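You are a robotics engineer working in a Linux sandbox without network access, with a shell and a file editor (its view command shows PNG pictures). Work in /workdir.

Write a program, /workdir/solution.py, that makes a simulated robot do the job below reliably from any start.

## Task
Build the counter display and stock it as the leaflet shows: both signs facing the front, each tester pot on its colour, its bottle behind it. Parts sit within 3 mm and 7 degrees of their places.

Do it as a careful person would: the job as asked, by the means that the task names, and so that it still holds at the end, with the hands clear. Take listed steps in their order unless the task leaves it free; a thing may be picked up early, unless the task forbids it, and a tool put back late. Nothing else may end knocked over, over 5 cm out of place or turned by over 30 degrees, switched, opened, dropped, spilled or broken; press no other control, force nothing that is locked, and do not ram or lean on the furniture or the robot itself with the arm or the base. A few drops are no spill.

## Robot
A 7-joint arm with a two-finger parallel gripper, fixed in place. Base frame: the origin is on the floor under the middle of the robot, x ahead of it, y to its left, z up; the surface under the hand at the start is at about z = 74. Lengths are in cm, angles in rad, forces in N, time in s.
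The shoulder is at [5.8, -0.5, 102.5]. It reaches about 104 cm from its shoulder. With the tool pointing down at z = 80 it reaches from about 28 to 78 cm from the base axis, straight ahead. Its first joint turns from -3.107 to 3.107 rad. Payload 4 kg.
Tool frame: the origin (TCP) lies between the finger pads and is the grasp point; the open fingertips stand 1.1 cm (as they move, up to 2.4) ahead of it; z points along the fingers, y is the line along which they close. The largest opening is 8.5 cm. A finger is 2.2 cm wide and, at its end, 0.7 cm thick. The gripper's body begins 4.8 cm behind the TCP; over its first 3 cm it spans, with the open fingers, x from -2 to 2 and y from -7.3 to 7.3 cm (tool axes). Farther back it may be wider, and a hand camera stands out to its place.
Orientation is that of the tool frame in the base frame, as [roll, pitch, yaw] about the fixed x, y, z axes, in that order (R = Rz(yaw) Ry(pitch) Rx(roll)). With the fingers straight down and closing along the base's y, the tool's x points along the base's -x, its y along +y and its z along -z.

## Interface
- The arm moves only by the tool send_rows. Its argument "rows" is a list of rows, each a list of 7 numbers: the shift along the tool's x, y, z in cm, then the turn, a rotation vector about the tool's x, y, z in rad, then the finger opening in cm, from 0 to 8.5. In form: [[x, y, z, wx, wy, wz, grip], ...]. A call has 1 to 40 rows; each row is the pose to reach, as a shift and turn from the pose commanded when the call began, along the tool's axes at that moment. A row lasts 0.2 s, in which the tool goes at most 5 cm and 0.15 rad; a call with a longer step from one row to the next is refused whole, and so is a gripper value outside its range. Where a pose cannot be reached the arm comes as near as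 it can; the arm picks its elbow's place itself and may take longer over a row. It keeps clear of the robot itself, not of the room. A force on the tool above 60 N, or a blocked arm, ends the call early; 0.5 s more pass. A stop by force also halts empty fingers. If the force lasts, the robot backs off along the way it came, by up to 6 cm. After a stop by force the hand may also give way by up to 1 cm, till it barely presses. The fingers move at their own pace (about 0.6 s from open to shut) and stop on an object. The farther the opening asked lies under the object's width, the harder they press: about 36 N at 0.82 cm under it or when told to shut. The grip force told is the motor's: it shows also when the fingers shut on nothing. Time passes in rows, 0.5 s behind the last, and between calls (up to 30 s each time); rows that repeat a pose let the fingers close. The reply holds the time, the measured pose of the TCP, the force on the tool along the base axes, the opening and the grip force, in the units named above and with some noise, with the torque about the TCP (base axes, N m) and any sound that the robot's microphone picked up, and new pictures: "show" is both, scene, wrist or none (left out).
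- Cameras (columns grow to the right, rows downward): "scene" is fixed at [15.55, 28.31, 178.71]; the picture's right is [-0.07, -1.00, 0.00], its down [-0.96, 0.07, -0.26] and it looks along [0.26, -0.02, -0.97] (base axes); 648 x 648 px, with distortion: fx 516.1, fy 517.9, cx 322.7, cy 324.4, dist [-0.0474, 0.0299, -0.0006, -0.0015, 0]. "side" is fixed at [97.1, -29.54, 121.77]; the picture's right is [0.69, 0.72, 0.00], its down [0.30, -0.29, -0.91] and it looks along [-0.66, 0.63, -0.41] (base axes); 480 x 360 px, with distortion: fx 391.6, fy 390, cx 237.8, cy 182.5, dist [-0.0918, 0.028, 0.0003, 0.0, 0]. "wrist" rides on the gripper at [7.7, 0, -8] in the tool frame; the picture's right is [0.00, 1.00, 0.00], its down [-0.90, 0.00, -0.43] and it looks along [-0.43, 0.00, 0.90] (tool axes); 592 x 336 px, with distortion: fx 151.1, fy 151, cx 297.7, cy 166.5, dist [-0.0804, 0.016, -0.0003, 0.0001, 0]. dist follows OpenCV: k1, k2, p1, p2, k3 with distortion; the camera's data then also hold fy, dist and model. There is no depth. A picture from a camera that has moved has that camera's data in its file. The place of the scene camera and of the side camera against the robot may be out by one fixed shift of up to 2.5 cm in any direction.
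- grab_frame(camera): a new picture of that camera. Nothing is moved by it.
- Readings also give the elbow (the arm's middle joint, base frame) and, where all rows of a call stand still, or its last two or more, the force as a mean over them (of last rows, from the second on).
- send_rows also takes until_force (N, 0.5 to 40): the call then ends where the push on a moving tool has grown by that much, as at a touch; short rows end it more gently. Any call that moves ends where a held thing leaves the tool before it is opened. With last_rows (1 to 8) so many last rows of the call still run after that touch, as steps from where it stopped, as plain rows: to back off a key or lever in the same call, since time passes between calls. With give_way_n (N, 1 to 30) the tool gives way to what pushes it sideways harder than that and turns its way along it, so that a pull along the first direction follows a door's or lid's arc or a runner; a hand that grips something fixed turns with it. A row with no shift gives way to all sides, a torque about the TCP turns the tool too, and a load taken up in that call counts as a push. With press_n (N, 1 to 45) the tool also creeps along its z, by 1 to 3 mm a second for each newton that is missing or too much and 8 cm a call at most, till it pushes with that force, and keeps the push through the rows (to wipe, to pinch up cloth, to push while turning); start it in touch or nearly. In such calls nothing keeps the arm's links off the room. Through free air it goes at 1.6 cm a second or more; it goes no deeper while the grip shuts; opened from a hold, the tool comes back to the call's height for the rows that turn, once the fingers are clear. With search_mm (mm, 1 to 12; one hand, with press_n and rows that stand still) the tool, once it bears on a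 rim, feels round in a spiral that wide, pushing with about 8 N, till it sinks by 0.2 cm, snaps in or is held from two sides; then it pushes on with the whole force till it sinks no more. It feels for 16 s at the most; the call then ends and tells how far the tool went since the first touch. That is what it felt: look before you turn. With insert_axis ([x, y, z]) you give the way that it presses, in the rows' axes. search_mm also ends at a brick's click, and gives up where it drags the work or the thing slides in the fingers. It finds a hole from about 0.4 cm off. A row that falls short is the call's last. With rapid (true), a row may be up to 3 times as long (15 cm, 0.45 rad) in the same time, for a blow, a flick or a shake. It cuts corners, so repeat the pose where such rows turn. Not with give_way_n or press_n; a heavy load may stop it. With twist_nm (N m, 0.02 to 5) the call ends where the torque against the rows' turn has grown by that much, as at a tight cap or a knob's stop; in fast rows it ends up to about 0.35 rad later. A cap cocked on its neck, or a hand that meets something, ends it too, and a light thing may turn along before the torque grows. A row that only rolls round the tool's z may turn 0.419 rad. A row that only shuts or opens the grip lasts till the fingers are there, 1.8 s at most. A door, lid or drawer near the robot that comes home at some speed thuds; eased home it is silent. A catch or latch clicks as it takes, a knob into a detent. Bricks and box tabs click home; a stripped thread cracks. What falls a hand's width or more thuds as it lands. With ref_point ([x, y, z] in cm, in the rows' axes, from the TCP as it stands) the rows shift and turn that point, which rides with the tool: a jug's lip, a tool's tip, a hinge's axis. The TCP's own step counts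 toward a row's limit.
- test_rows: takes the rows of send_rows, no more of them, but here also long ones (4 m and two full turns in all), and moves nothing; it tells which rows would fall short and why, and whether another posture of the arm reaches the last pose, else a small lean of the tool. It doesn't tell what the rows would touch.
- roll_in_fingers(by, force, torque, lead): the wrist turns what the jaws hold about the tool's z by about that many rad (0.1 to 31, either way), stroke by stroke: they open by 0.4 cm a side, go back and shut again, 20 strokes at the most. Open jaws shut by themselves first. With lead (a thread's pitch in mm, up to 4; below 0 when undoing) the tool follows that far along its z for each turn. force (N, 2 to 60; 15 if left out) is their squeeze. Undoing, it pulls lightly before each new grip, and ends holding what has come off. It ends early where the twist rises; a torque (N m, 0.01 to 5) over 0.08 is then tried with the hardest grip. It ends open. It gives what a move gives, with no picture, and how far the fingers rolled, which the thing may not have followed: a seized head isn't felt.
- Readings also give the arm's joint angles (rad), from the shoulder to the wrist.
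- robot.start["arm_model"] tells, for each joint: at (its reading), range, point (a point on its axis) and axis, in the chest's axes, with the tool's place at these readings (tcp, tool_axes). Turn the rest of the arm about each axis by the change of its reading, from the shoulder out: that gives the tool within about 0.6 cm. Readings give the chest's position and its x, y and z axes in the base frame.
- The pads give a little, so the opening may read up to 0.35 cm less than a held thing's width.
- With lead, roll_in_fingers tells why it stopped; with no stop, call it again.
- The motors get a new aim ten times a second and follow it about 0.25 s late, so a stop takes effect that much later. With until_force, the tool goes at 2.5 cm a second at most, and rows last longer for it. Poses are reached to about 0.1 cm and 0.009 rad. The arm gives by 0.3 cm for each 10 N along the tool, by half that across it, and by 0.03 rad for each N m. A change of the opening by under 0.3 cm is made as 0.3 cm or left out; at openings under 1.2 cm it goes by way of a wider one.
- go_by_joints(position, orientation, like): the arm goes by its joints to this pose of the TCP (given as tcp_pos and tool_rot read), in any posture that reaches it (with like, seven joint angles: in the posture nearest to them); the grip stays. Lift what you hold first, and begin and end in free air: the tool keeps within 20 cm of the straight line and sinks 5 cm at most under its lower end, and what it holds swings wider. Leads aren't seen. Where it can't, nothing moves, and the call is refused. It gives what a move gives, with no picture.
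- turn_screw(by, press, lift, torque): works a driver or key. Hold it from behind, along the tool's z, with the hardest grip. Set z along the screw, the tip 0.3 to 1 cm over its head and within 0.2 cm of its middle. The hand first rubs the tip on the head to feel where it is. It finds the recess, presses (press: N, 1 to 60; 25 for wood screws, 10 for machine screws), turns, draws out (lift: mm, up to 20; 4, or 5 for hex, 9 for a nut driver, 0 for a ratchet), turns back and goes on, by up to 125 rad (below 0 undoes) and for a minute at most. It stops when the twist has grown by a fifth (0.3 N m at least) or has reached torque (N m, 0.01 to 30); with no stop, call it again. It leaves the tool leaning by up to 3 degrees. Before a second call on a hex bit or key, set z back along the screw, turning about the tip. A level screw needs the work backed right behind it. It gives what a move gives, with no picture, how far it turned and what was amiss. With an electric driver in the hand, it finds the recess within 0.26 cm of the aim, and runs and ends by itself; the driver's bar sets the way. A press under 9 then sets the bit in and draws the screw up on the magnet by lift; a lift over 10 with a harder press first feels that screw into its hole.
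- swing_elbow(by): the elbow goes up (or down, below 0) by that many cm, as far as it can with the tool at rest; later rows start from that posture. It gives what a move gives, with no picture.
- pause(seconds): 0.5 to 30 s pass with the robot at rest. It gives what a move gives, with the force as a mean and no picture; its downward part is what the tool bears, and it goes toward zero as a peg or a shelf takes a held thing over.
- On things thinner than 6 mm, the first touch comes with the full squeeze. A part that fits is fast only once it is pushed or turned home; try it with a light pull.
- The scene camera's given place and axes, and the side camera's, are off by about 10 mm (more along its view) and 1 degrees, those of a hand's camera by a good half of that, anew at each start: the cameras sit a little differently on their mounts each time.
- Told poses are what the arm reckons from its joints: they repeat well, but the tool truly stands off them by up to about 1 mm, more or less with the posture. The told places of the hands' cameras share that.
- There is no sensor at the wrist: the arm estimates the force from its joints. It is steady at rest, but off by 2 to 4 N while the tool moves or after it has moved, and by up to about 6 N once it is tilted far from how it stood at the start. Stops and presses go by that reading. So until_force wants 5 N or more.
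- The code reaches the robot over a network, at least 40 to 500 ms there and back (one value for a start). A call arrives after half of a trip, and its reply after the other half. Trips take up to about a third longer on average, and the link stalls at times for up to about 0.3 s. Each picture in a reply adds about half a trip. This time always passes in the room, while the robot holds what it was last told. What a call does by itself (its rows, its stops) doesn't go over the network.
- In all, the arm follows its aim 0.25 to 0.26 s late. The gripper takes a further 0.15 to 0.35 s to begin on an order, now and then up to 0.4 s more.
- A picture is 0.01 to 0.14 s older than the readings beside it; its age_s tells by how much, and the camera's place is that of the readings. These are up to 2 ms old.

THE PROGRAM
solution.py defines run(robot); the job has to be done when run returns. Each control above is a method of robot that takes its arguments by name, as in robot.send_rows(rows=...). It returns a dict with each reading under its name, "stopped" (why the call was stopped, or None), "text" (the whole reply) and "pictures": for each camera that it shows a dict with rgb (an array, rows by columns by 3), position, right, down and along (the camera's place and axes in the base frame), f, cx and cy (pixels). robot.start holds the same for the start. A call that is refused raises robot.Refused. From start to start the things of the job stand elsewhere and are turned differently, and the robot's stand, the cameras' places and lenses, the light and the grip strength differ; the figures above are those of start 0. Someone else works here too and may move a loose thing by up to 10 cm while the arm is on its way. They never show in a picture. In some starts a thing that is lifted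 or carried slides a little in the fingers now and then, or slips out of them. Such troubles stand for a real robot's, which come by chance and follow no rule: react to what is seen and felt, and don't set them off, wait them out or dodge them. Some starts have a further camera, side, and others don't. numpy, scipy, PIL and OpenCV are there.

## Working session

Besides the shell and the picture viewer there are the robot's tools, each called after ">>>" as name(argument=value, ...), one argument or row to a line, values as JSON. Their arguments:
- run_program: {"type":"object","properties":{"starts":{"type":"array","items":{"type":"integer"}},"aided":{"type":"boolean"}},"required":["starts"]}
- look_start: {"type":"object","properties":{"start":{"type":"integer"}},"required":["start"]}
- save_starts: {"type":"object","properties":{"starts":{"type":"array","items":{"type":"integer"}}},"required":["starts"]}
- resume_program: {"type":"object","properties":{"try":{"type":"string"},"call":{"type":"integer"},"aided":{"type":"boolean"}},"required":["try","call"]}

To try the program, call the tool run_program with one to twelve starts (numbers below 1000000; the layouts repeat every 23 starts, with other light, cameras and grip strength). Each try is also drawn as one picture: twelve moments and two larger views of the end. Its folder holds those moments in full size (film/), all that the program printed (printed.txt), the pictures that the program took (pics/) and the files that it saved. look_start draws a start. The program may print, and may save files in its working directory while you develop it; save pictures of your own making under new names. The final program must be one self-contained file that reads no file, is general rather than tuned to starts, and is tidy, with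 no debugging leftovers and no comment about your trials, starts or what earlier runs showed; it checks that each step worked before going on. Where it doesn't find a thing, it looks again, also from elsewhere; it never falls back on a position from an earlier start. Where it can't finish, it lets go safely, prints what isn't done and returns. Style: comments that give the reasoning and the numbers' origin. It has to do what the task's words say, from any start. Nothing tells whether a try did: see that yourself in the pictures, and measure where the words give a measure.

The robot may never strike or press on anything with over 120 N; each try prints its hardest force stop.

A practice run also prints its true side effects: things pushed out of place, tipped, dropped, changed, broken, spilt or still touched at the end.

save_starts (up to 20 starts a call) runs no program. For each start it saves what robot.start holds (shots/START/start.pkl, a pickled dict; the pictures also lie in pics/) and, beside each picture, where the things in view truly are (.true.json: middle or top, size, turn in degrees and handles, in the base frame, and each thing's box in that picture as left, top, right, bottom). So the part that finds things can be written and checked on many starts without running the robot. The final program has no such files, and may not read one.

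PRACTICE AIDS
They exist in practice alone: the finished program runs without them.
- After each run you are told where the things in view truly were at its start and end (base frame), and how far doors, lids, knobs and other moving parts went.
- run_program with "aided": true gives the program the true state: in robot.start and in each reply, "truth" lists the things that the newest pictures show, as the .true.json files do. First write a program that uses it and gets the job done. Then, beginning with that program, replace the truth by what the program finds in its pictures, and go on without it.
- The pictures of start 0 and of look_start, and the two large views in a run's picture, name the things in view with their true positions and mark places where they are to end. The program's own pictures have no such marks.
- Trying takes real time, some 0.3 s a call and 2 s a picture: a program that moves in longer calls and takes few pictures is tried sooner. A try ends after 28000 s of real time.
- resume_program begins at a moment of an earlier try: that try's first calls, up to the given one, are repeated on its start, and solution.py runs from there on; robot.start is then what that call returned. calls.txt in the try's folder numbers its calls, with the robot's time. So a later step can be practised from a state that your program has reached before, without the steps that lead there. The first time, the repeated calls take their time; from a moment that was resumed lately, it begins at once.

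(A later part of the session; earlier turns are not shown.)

View /tmp/w0.png

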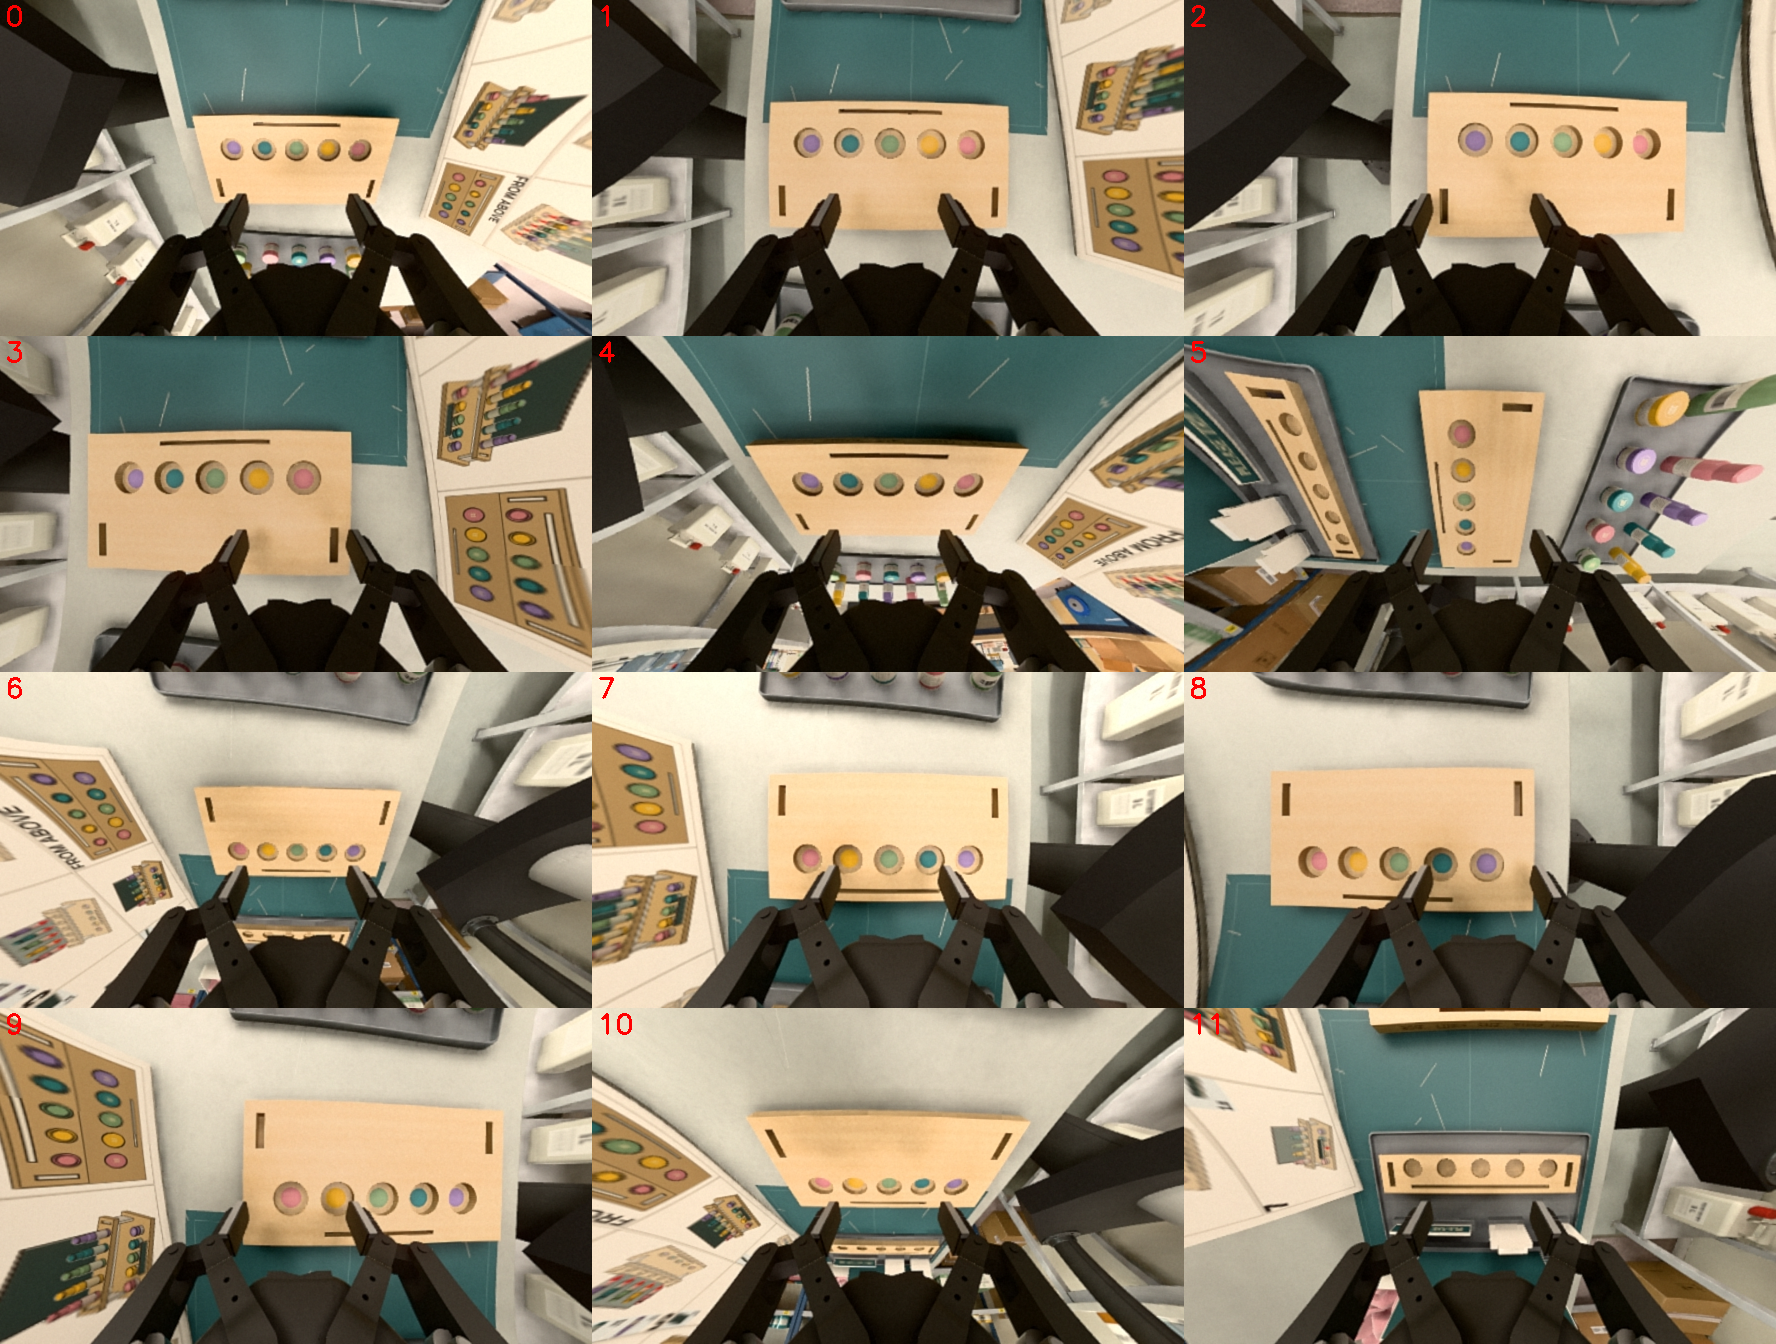

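View /tmp/w1.png

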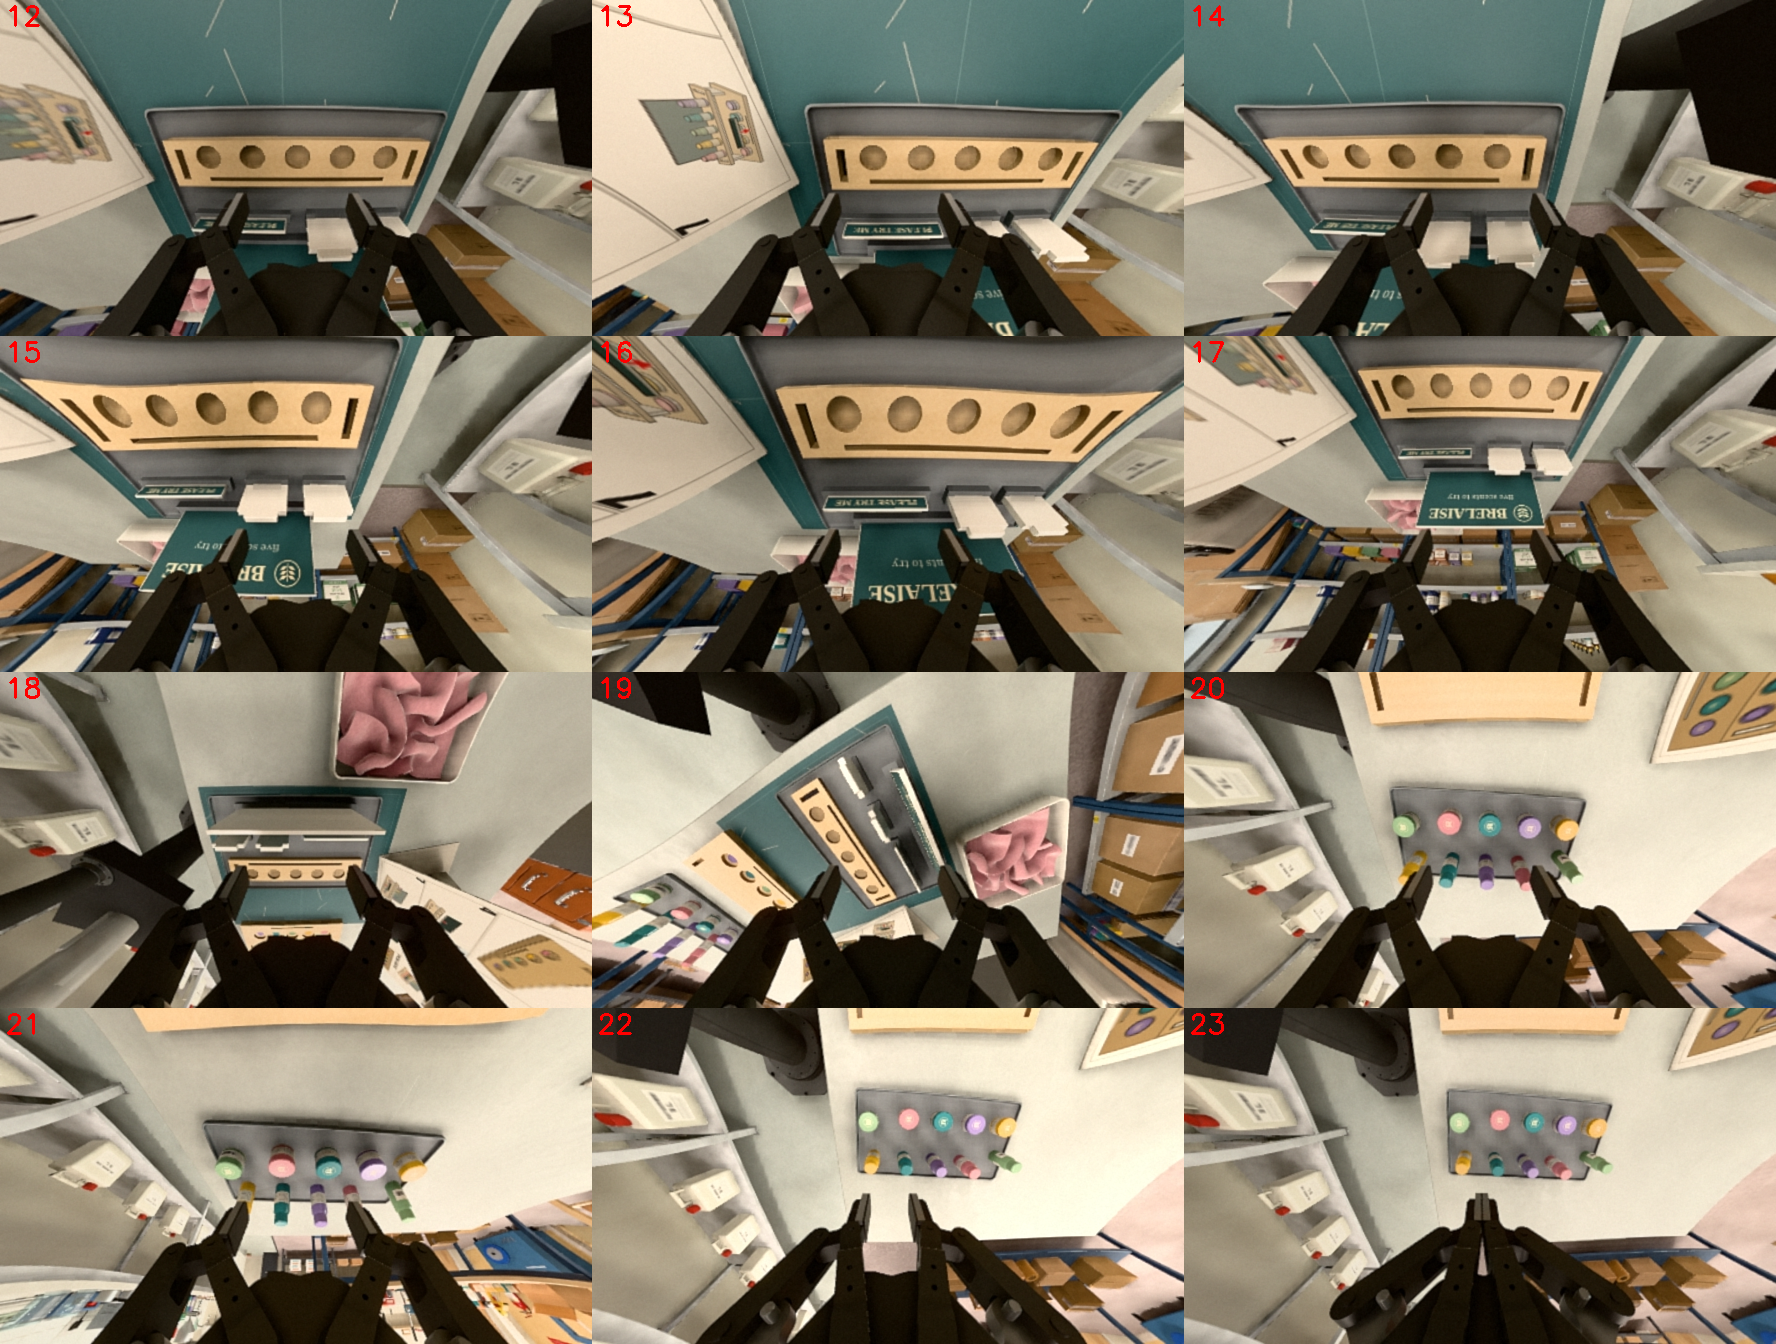

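View /tmp/s.png

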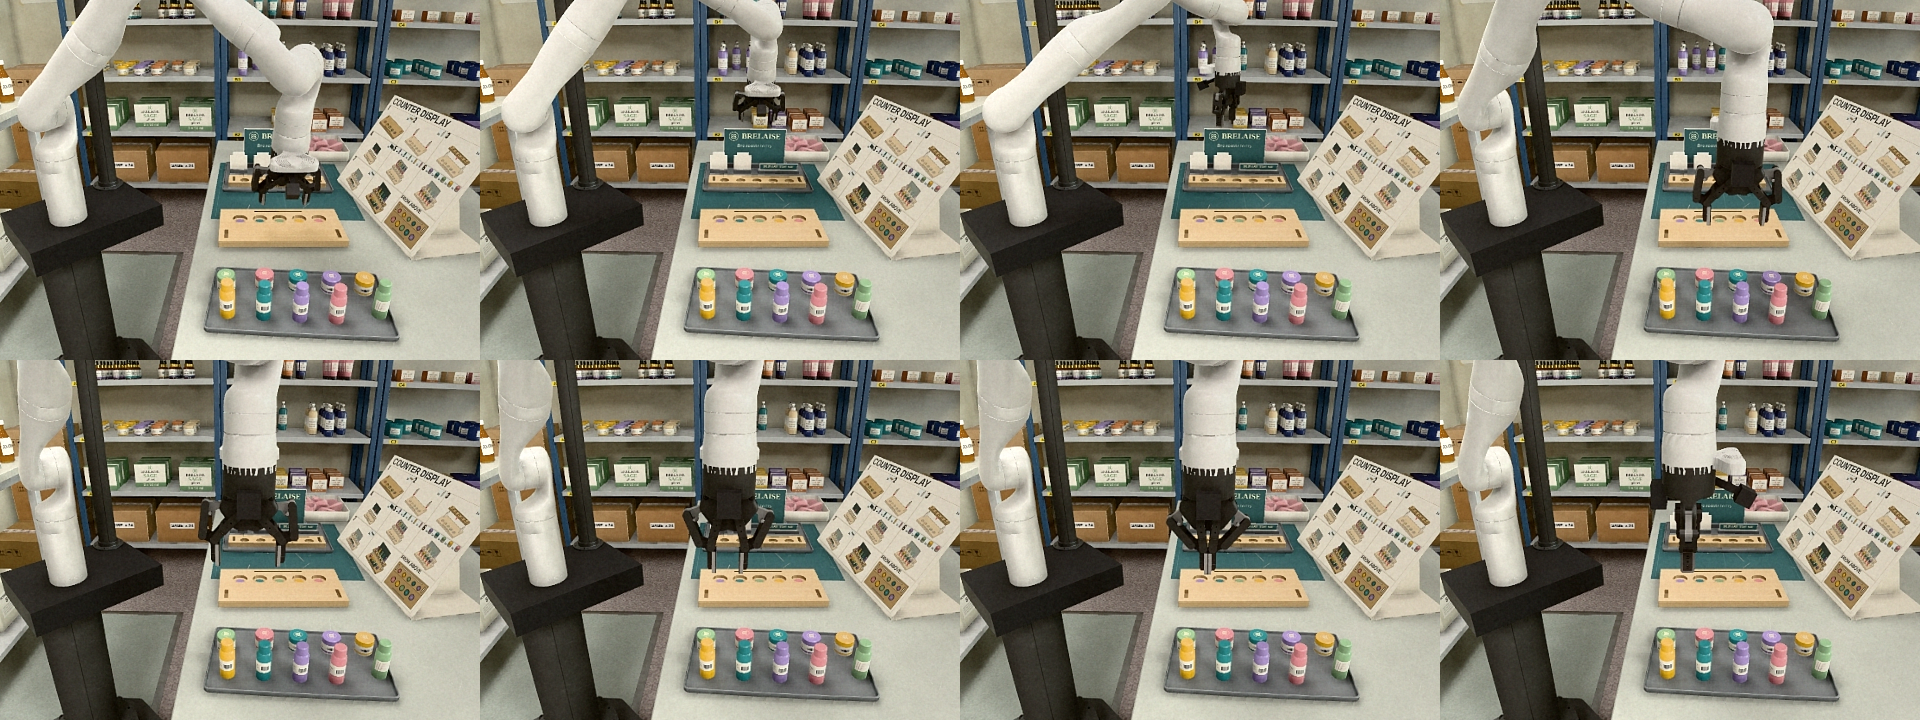

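```bash
cd /workdir; cp runs/003_start0/explore.pkl dev/explore0.pkl; cat > dev/v0.py <<'EOF'
import pickle,cv2,numpy as np
def proj(pic,P):
    d=np.asarray(P,float)-pic['position']; z=d@pic['along']; x=d@pic['right']/z; y=d@pic['down']/z
    k1,k2,p1,p2,k3=pic['dist']; r2=x*x+y*y; g=1+r2*(k1+r2*(k2+r2*k3))
    return np.stack([pic['f']*(x*g+2*p1*x*y+p2*(r2+2*x*x))+pic['cx'], pic['fy']*(y*g+p1*(r2+2*y*y)+2*p2*x*y)+pic['cy']],-1)
def rect(pic,o,u,v,ur,vr,res):
    U,V=np.meshgrid(np.arange(ur[0],ur[1],res),np.arange(vr[1],vr[0],-res))
    P=np.array(o)+U[...,None]*np.array(u)+V[...,None]*np.array(v); m=proj(pic,P).astype(np.float32)
    return cv2.remap(pic['rgb'][...,::-1].copy(),m[...,0],m[...,1],cv2.INTER_CUBIC)
def ax(yaw):
    y=np.radians(yaw); return np.array([np.cos(y),np.sin(y),0]),np.array([-np.sin(y),np.cos(y),0])
EOF
cd dev; python3 -c "
from v0 import *
L=pickle.load(open('explore0.pkl','rb')); W=[l['pic'] for l in L if l['cam']=='wrist']
ex,ey=ax(-133)
a=rect(W[2],[46.8,34.7,75.8],ex,ey,(-16,16),(-8.5,8.5),0.02)
ex,ey=ax(45)
b=rect(W[13],[28.6,54.1,75.8],ex,ey,(-16,16),(-4,4),0.02)
cv2.imwrite('/tmp/a.png',np.vstack([a,b]))
z=lambda i,x0,x1,y0,y1,f: cv2.resize(W[i]['rgb'][y0:y1,x0:x1,::-1],None,fx=f,fy=f,interpolation=cv2.INTER_CUBIC)
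S=[l['pic'] for l in L if l['cam']=='side']
zs=lambda i,x0,x1,y0,y1,f: cv2.resize(S[i]['rgb'][y0:y1,x0:x1,::-1],None,fx=f,fy=f,interpolation=cv2.INTER_CUBIC)
cv2.imwrite('/tmp/b.png',np.vstack([z(15,120,380,120,220,6),z(21,210,470,110,230,6)]))
cv2.imwrite('/tmp/c.png',np.hstack([zs(4,190,310,70,220,4),zs(5,190,310,70,220,4),zs(6,190,310,70,220,4),zs(7,195,325,70,220,4)]))
"
```

```text
(no output)
```

View /tmp/a.png

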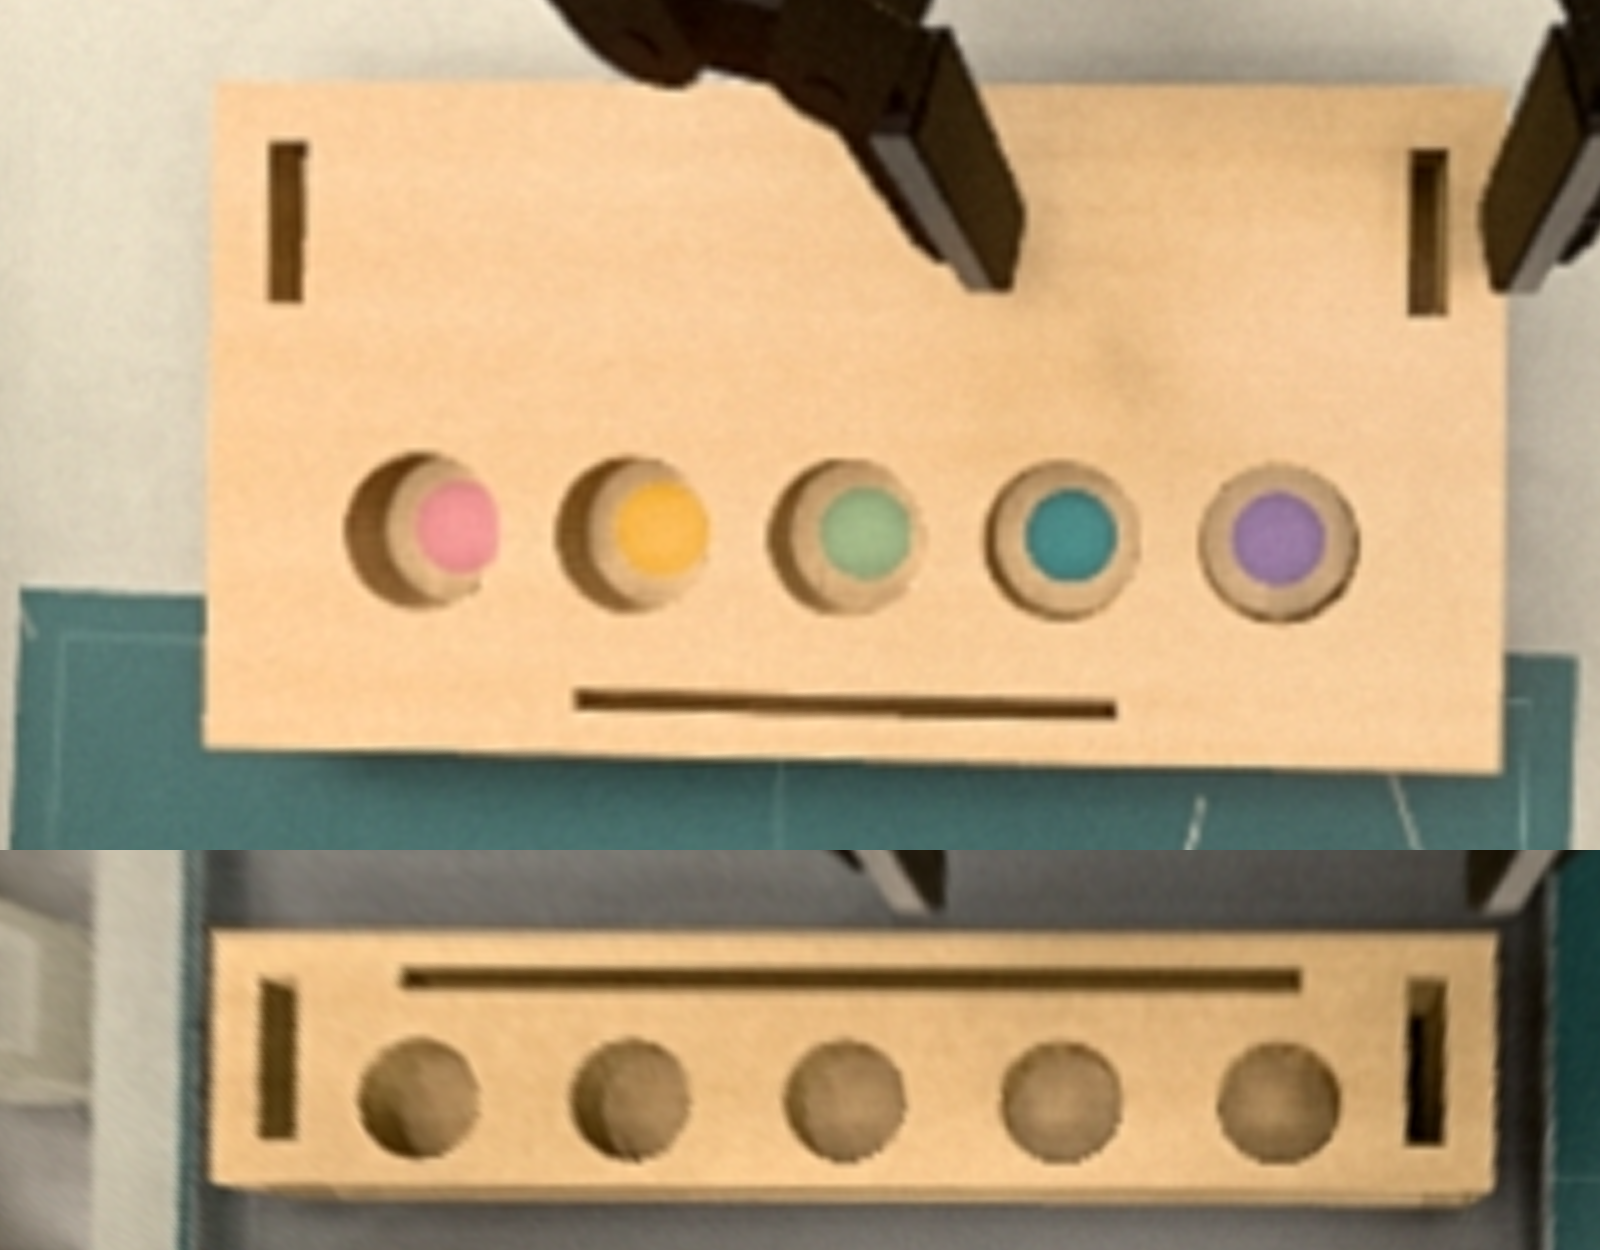

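View /tmp/b.png

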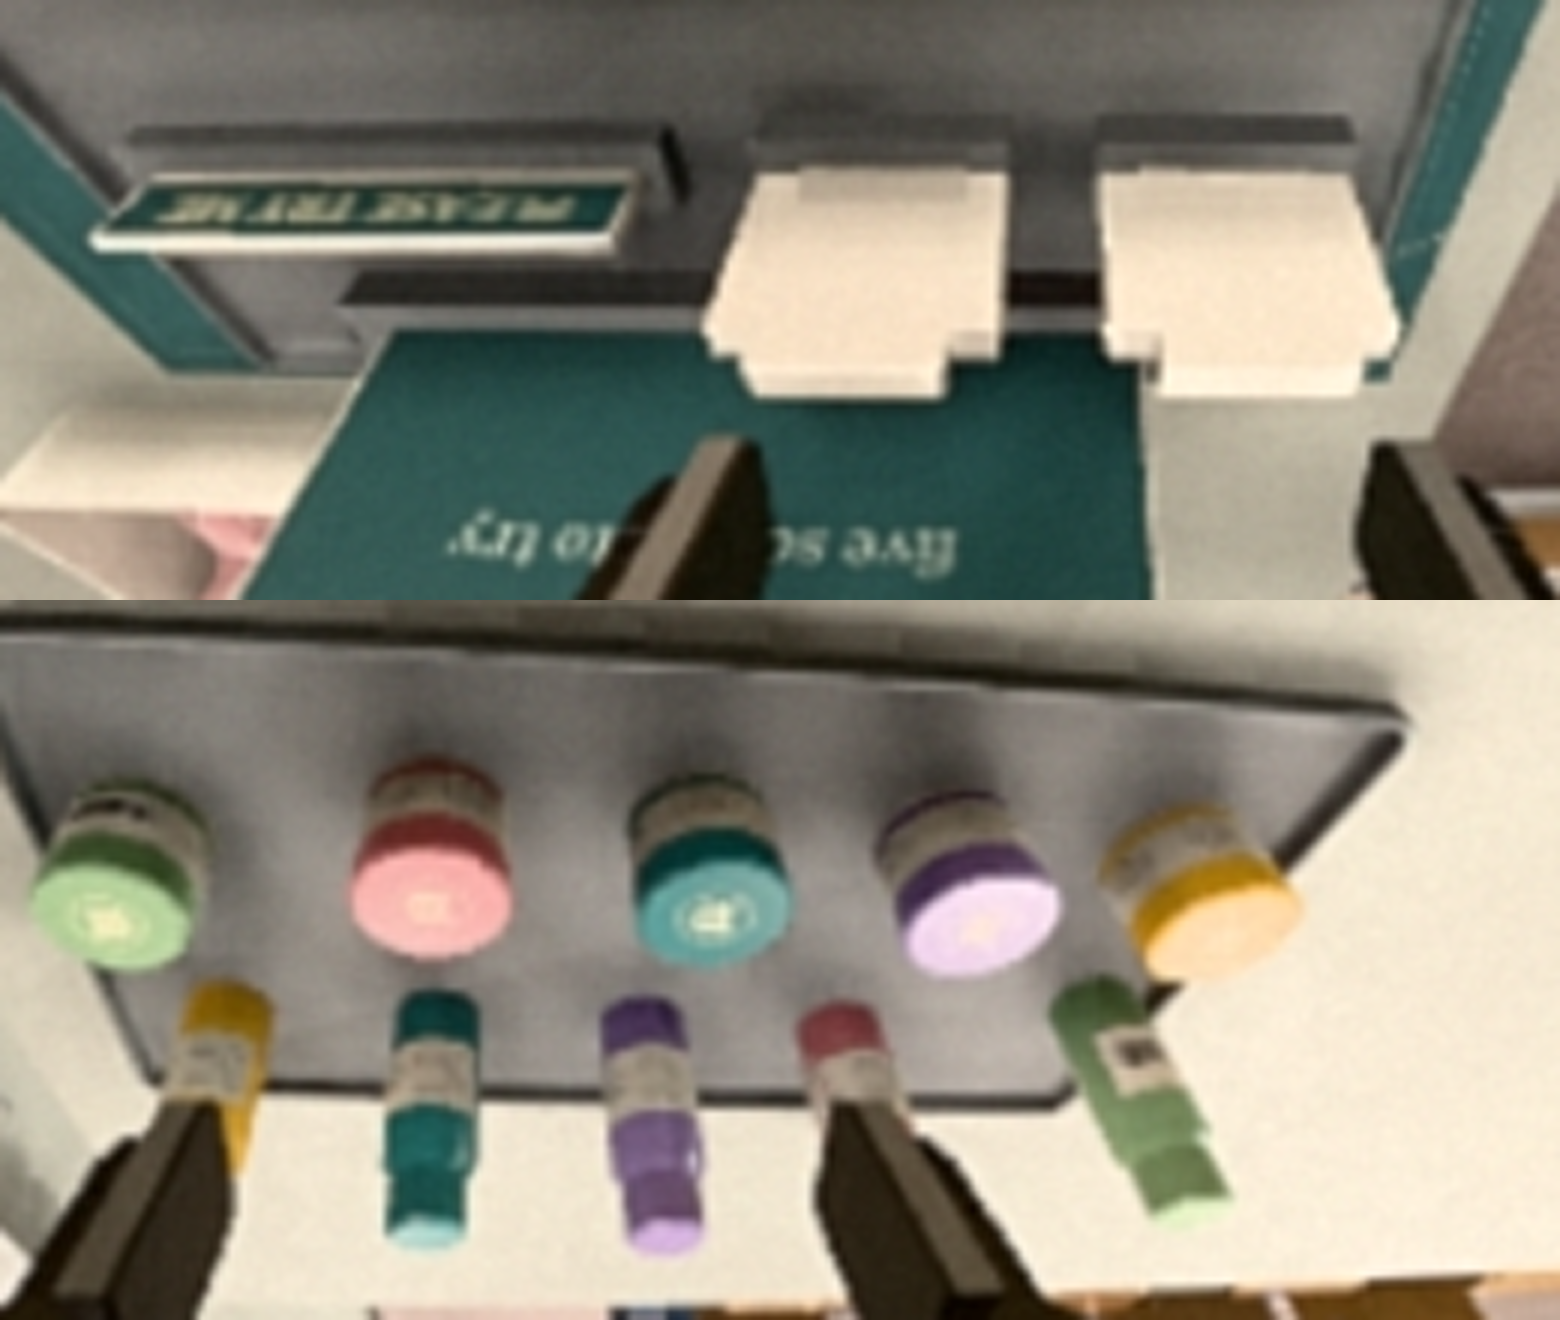

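View /tmp/c.png

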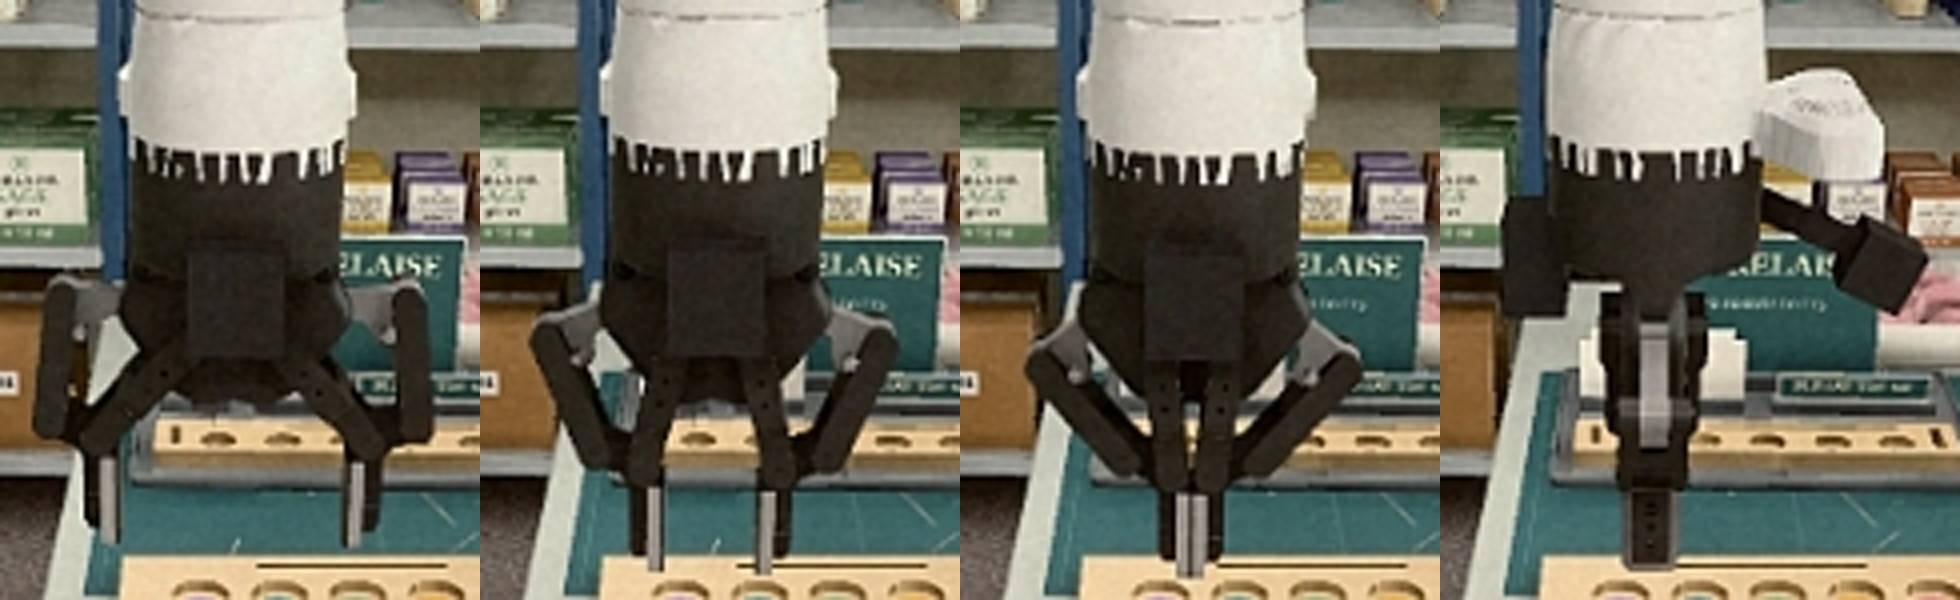

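```bash
cd /workdir/dev; cat > ba0.py <<'EOF'
import pickle,cv2,numpy as np,sys
from scipy.spatial.transform import Rotation as Rot
from scipy.optimize import least_squares
np.set_printoptions(precision=3,suppress=True,linewidth=200)
L=pickle.load(open('explore0.pkl','rb')); WL=[l for l in L if l['cam']=='wrist']
def proj(pic,h,P):
    R=np.stack([pic['right'],pic['down'],pic['along']],1); c=pic['position']+R@h[:3]; R=R@Rot.from_rotvec(h[3:6]).as_matrix()
    d=(P-c)@R; x=d[...,0]/d[...,2]; y=d[...,1]/d[...,2]
    k1,k2,p1,p2,k3=pic['dist']; k1=k1+h[9]; k2=k2+h[10]; r2=x*x+y*y; g=1+r2*(k1+r2*(k2+r2*k3))
    return np.stack([pic['f']*(1+h[6])*(x*g+2*p1*x*y+p2*(r2+2*x*x))+pic['cx']+h[7], pic['fy']*(1+h[6])*(y*g+p1*(r2+2*y*y)+2*p2*x*y)+pic['cy']+h[8]],-1)
def rectp(cx,cy,w,h,nx,ny,sgn):
    P=[];N=[]
    for s in(-1,1):
        for t in (np.arange(nx)+.5)/nx-.5: P.append([cx+t*w*(1-min(.5,.3/w)),cy+s*h/2,0]);N.append([0,s*sgn,0])
        for t in (np.arange(ny)+.5)/ny-.5: P.append([cx+s*w/2,cy+t*h*(1-min(.5,.3/h)),0]);N.append([s*sgn,0,0])
    return P,N
def circ(cx,cy,d,n):
    a=np.arange(n)*2*np.pi/n; u=np.stack([np.cos(a),np.sin(a),0*a],1)
    return list([cx,cy,0]+u*d/2),list(-u)
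def board(g,size):
    sx,sy,sw,sl,wy,wp,wd,gy,gl,gw=g
    parts=[rectp(0,0,*size,40,int(size[1]*1.4),1),rectp(sx,sy,sw,sl,2,7,-1),rectp(-sx,sy,sw,sl,2,7,-1),rectp(0,gy,gl,gw,24,1,-1)]+[circ(wp*i,wy,wd,20) for i in range(-2,3)]
    return np.array(sum([p[0] for p in parts],[])),np.array(sum([p[1] for p in parts],[]))
def place(P,q):
    return P@Rot.from_euler('z',q[3]).as_matrix().T+q[:3]
def mask(im):
    m=(im.max(2)<75).astype(np.uint8); m[:185]=0
    m=cv2.morphologyEx(m,cv2.MORPH_OPEN,np.ones((7,7),np.uint8)); n,l=cv2.connectedComponents(m); m=(l==l[330,296]).astype(np.uint8)
    return cv2.dilate(m,np.ones((17,17),np.uint8))
def edges(pic,h,P,N,rng):
    im=pic['rgb'].astype(np.float32); T=np.cross(N,[0,0,1.])
    u=proj(pic,h,P); t=proj(pic,h,P+.05*T)-u; t/=np.linalg.norm(t,axis=1)[:,None]; n=np.stack([t[:,1],-t[:,0]],1); n*=np.sign(((proj(pic,h,P+.05*N)-u)*n).sum(1))[:,None]
    s=np.arange(-rng-1,rng+1.01,.25)
    pr=0
    for k in(-1,0,1):
        m=(u[:,None]+s[None,:,None]*n[:,None]+k*t[:,None]).astype(np.float32); pr=pr+cv2.remap(im,m[...,0],m[...,1],cv2.INTER_CUBIC)/3
    from scipy.ndimage import gaussian_filter1d
    d=gaussian_filter1d(pr,2,axis=1,order=1)*4
    g=np.linalg.norm(d,axis=2)*(d[...,0]<0)
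    pk=(g[:,1:-1]>=g[:,2:])&(g[:,1:-1]>g[:,:-2])&(abs(s[1:-1])<=rng)
    sc=np.minimum(g[:,1:-1],25)*pk*np.exp(-.5*(s[1:-1]/rng)**2); j=sc.argmax(1)+1; i=np.arange(len(P))
    a,b,c=g[i,j-1],g[i,j],g[i,j+1]; off=s[j]+.25*.5*(a-c)/np.minimum(a-2*b+c,-1e-6)
    ok=(sc.max(1)>6)&(u[:,0]>8)&(u[:,0]<584)&(u[:,1]>8)&(u[:,1]<328)
    if 'm' not in pic: pic['m']=mask(pic['rgb'])
    ok&=pic['m'][np.clip(u[:,1],0,335).astype(int),np.clip(u[:,0],0,591).astype(int)]==0
    return u+off[:,None]*n,n,ok,b
if __name__=='__main__':
    h=np.zeros(12); 
    gb=np.array([12.8,4.3,.9,3.65,-2.4,4.8,3.6,-6.2,12.1,.45]); gs=np.array([12.8,0,.9,3.65,-.9,4.8,2.7,1.8,20.1,.55])
    qb=np.array([46.8,34.7,75.8,np.radians(-133)]); qs=np.array([28.6,54.1,75.8,np.radians(45)])
    h[:3]=[-.6,.1,-1.5]
    x=np.r_[h,gb,gs,qb,qs]; x0=x.copy()
    for it,rng in enumerate([8,8,6,4,3,2,1.5,1.5]):
        def geo(x): 
            return [(place(P,q),place(N,q*[0,0,0,1])) for (P,N),q in ((board(x[12:22],(29,15)),x[32:36]),(board(x[22:32],(28.6,5.6)),x[36:40]))]
        G=geo(x); obs=[(i,int(i>10),edges(WL[i]['pic'],x[:12],*G[int(i>10)],rng)) for i in range(18)]
        sig=np.r_[[5]*3,[.05]*3,.02,2,2,.005,.002,1,[.01 if it<3 else 1]*20,[1,1,.3,.03]*2]
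        if it<3: sig[6:11]*=1e-3
        def res(x,split=False):
            G=geo(x); r=[(((proj(WL[i]['pic'],x[:12],G[k][0])-e)*n).sum(1)+x[11])[ok] for i,k,(e,n,ok,b) in obs]
            return r if split else np.concatenate(r+[(x-x0)/sig*.3])
        x=least_squares(res,x,loss='soft_l1' if it<3 else 'cauchy',f_scale=.3,x_scale=np.minimum(sig,1),max_nfev=15).x
        r=res(x,True); print(it,np.array([np.median(abs(a)) for a in r]))
    print([len(a) for a in r]);print('h',np.round(x[:12],4).tolist());print('gb',x[12:22]);print('gs',x[22:32]);print(x[32:36],np.degrees(x[35]),x[36:40],np.degrees(x[39]))
    pickle.dump(x,open('ba0.pkl','wb'))
    G=geo(x); out=[]
    for i in (4,15):
        im=cv2.resize(WL[i]['pic']['rgb'][...,::-1],None,fx=4,fy=4,interpolation=cv2.INTER_CUBIC)
        e,n,ok,b=obs[i][2]
        for p,o in zip(proj(WL[i]['pic'],x[:12],G[int(i>10)][0]),ok): cv2.circle(im,tuple(np.round((p+.5)*4-.5).astype(int)),2,(0,0,255) if o else (255,0,0),-1)
        out.append(im[350:850,400:2000] if i==4 else im[100:600,0:1600])
    cv2.imwrite('/tmp/a.png',np.vstack(out))
EOF
time python3 ba0.py
```

```text
0 [0.737 0.526 0.544 0.822 0.825 0.541 0.473 0.431 0.348 0.5   0.619 0.382 0.409 0.386 0.424 0.475 0.366 0.448]
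1 [0.271 0.192 0.195 0.278 0.258 0.18  0.246 0.252 0.249 0.284 0.243 0.234 0.192 0.192 0.124 0.199 0.143 0.154]
2 [0.27  0.187 0.196 0.276 0.26  0.183 0.253 0.256 0.249 0.279 0.235 0.229 0.192 0.19  0.125 0.199 0.14  0.153]
3 [0.241 0.183 0.182 0.249 0.229 0.126 0.152 0.225 0.23  0.271 0.215 0.136 0.217 0.211 0.121 0.146 0.107 0.103]
4 [0.245 0.183 0.182 0.249 0.227 0.126 0.153 0.229 0.228 0.265 0.218 0.136 0.215 0.213 0.123 0.147 0.108 0.103]
5 [0.244 0.185 0.184 0.252 0.226 0.128 0.153 0.222 0.233 0.268 0.22  0.134 0.216 0.209 0.124 0.149 0.11  0.099]
6 [0.245 0.184 0.182 0.251 0.226 0.123 0.154 0.221 0.228 0.265 0.218 0.134 0.216 0.208 0.122 0.146 0.109 0.102]
7 [0.243 0.185 0.18  0.25  0.226 0.123 0.153 0.223 0.23  0.264 0.217 0.134 0.216 0.209 0.123 0.146 0.109 0.104]
[276, 286, 278, 285, 289, 280, 291, 258, 246, 245, 296, 258, 258, 273, 268, 277, 278, 280]
h [-0.242, -0.0519, -1.3483, -0.0016, 0.0125, -0.0039, 0.0013, -1.156, -0.8555, -0.0002, 0.0, 0.1304]
gb [12.801  4.299  0.86   3.671 -2.596  4.795  3.553 -6.302 12.137  0.496]
gs [12.807  0.     0.861  3.675 -0.906  4.798  2.74   1.799 20.133  0.558]
[46.871 34.597 75.711 -2.33 ] -133.48796773686155 [28.746 54.032 75.726  0.785] 44.96307515354166
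real	0m5.725s
user	0m10.097s
sys	0m0.144s
```

View /tmp/a.png

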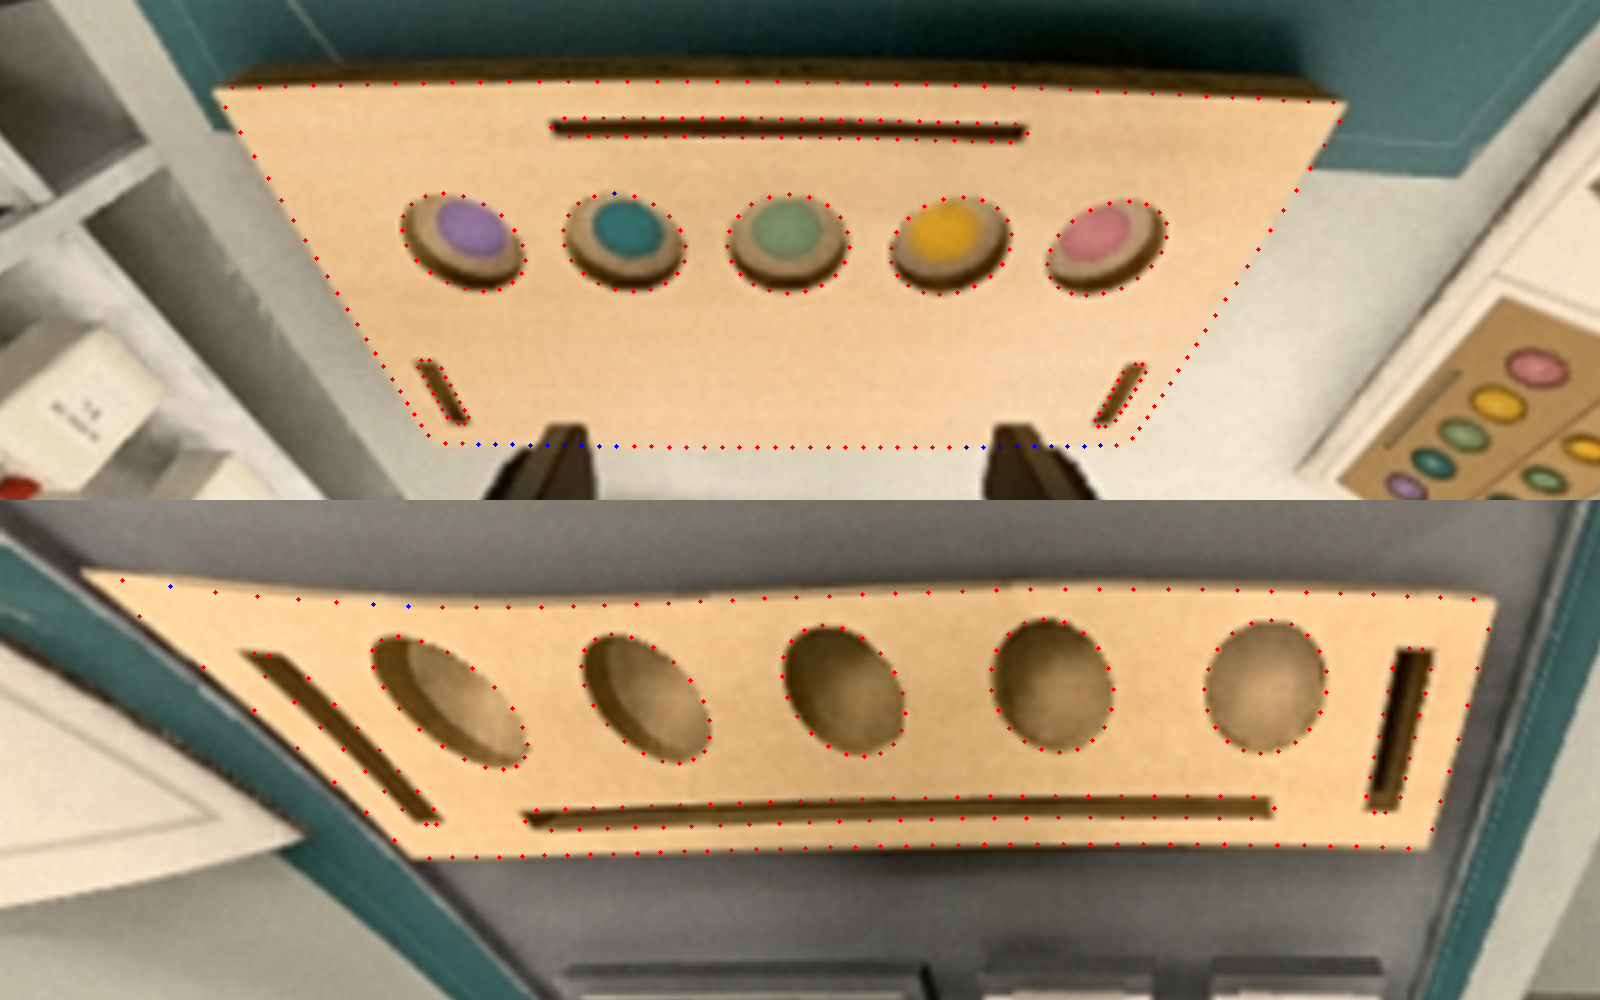

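```bash
cd /workdir/dev; cat > ba1.py <<'EOF'
from ba0 import *
x=pickle.load(open('ba0.pkl','rb'))
G=[(place(P,q),place(N,q*[0,0,0,1])) for (P,N),q in ((board(x[12:22],(29,15)),x[32:36]),(board(x[22:32],(28.6,5.6)),x[36:40]))]
for i in range(18):
    pic=WL[i]['pic']; P,N=G[int(i>10)]; c=P.mean(0)
    e,n,ok,b=edges(pic,x[:12],P,N,2)
    f=lambda d:(((proj(pic,x[:12],(P-c)@Rot.from_rotvec(d[3:6]).as_matrix().T+c+d[:3])-e)*n).sum(1)+d[6])[ok]
    d=least_squares(f,np.zeros(7),loss='cauchy',f_scale=.2).x
    print(i,d,np.median(abs(f(d))).round(3),pic['age_s'], WL[i]['R'].T@(pic['position']-WL[i]['p']))
EOF
python3 ba1.py
```

```text
0 [ 0.04  -0.033  0.005 -0.002  0.001  0.001  0.119] 0.132 0.094 [ 7.505  0.028 -7.955]
1 [ 0.006  0.029 -0.002  0.     0.001  0.001  0.107] 0.143 0.094 [ 7.567  0.034 -7.976]
2 [ 0.008  0.027 -0.006 -0.     0.002  0.     0.137] 0.143 0.104 [ 7.553  0.045 -7.994]
3 [ 0.042  0.007  0.04  -0.002 -0.    -0.     0.122] 0.137 0.113 [ 7.563  0.012 -8.012]
4 [-0.004 -0.025 -0.029 -0.002  0.002  0.     0.171] 0.135 0.111 [ 7.596  0.015 -7.876]
5 [ 0.008  0.01   0.006 -0.001  0.001  0.001  0.138] 0.12 0.114 [ 7.737  0.172 -7.939]
6 [ 0.019  0.001 -0.004  0.     0.001 -0.     0.103] 0.125 0.117 [ 7.847 -0.041 -7.95 ]
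7 [ 0.    -0.008  0.002 -0.004  0.     0.     0.12 ] 0.15 0.117 [ 7.777 -0.004 -7.887]
8 [ 0.007  0.025 -0.05  -0.002 -0.001  0.001  0.147] 0.125 0.127 [ 7.765 -0.036 -7.863]
9 [ 0.028  0.05   0.047 -0.001  0.     0.001  0.074] 0.124 0.102 [ 7.799 -0.018 -7.893]
10 [ 0.011  0.032 -0.03  -0.001  0.001 -0.001  0.138] 0.164 0.1 [ 7.858 -0.012 -7.946]
11 [ 0.019 -0.009  0.005 -0.003 -0.001  0.001  0.198] 0.105 0.117 [ 7.81  -0.035 -7.889]
12 [-0.023 -0.02   0.005 -0.006 -0.004  0.002  0.134] 0.125 0.119 [ 7.85  -0.017 -7.965]
13 [-0.008  0.021  0.018  0.004  0.002  0.     0.154] 0.09 0.11 [ 7.818 -0.031 -7.941]
14 [ 0.013  0.008 -0.012  0.001  0.     0.     0.135] 0.104 0.108 [ 7.834 -0.029 -7.928]
15 [-0.005 -0.011 -0.012 -0.    -0.002 -0.001  0.137] 0.105 0.109 [ 7.83  -0.046 -7.989]
16 [ 0.002  0.003 -0.002  0.    -0.    -0.001  0.123] 0.102 0.118 [ 7.867 -0.034 -7.993]
17 [0.002 0.002 0.01  0.001 0.002 0.    0.107] 0.105 0.127 [ 7.842 -0.053 -7.996]
```

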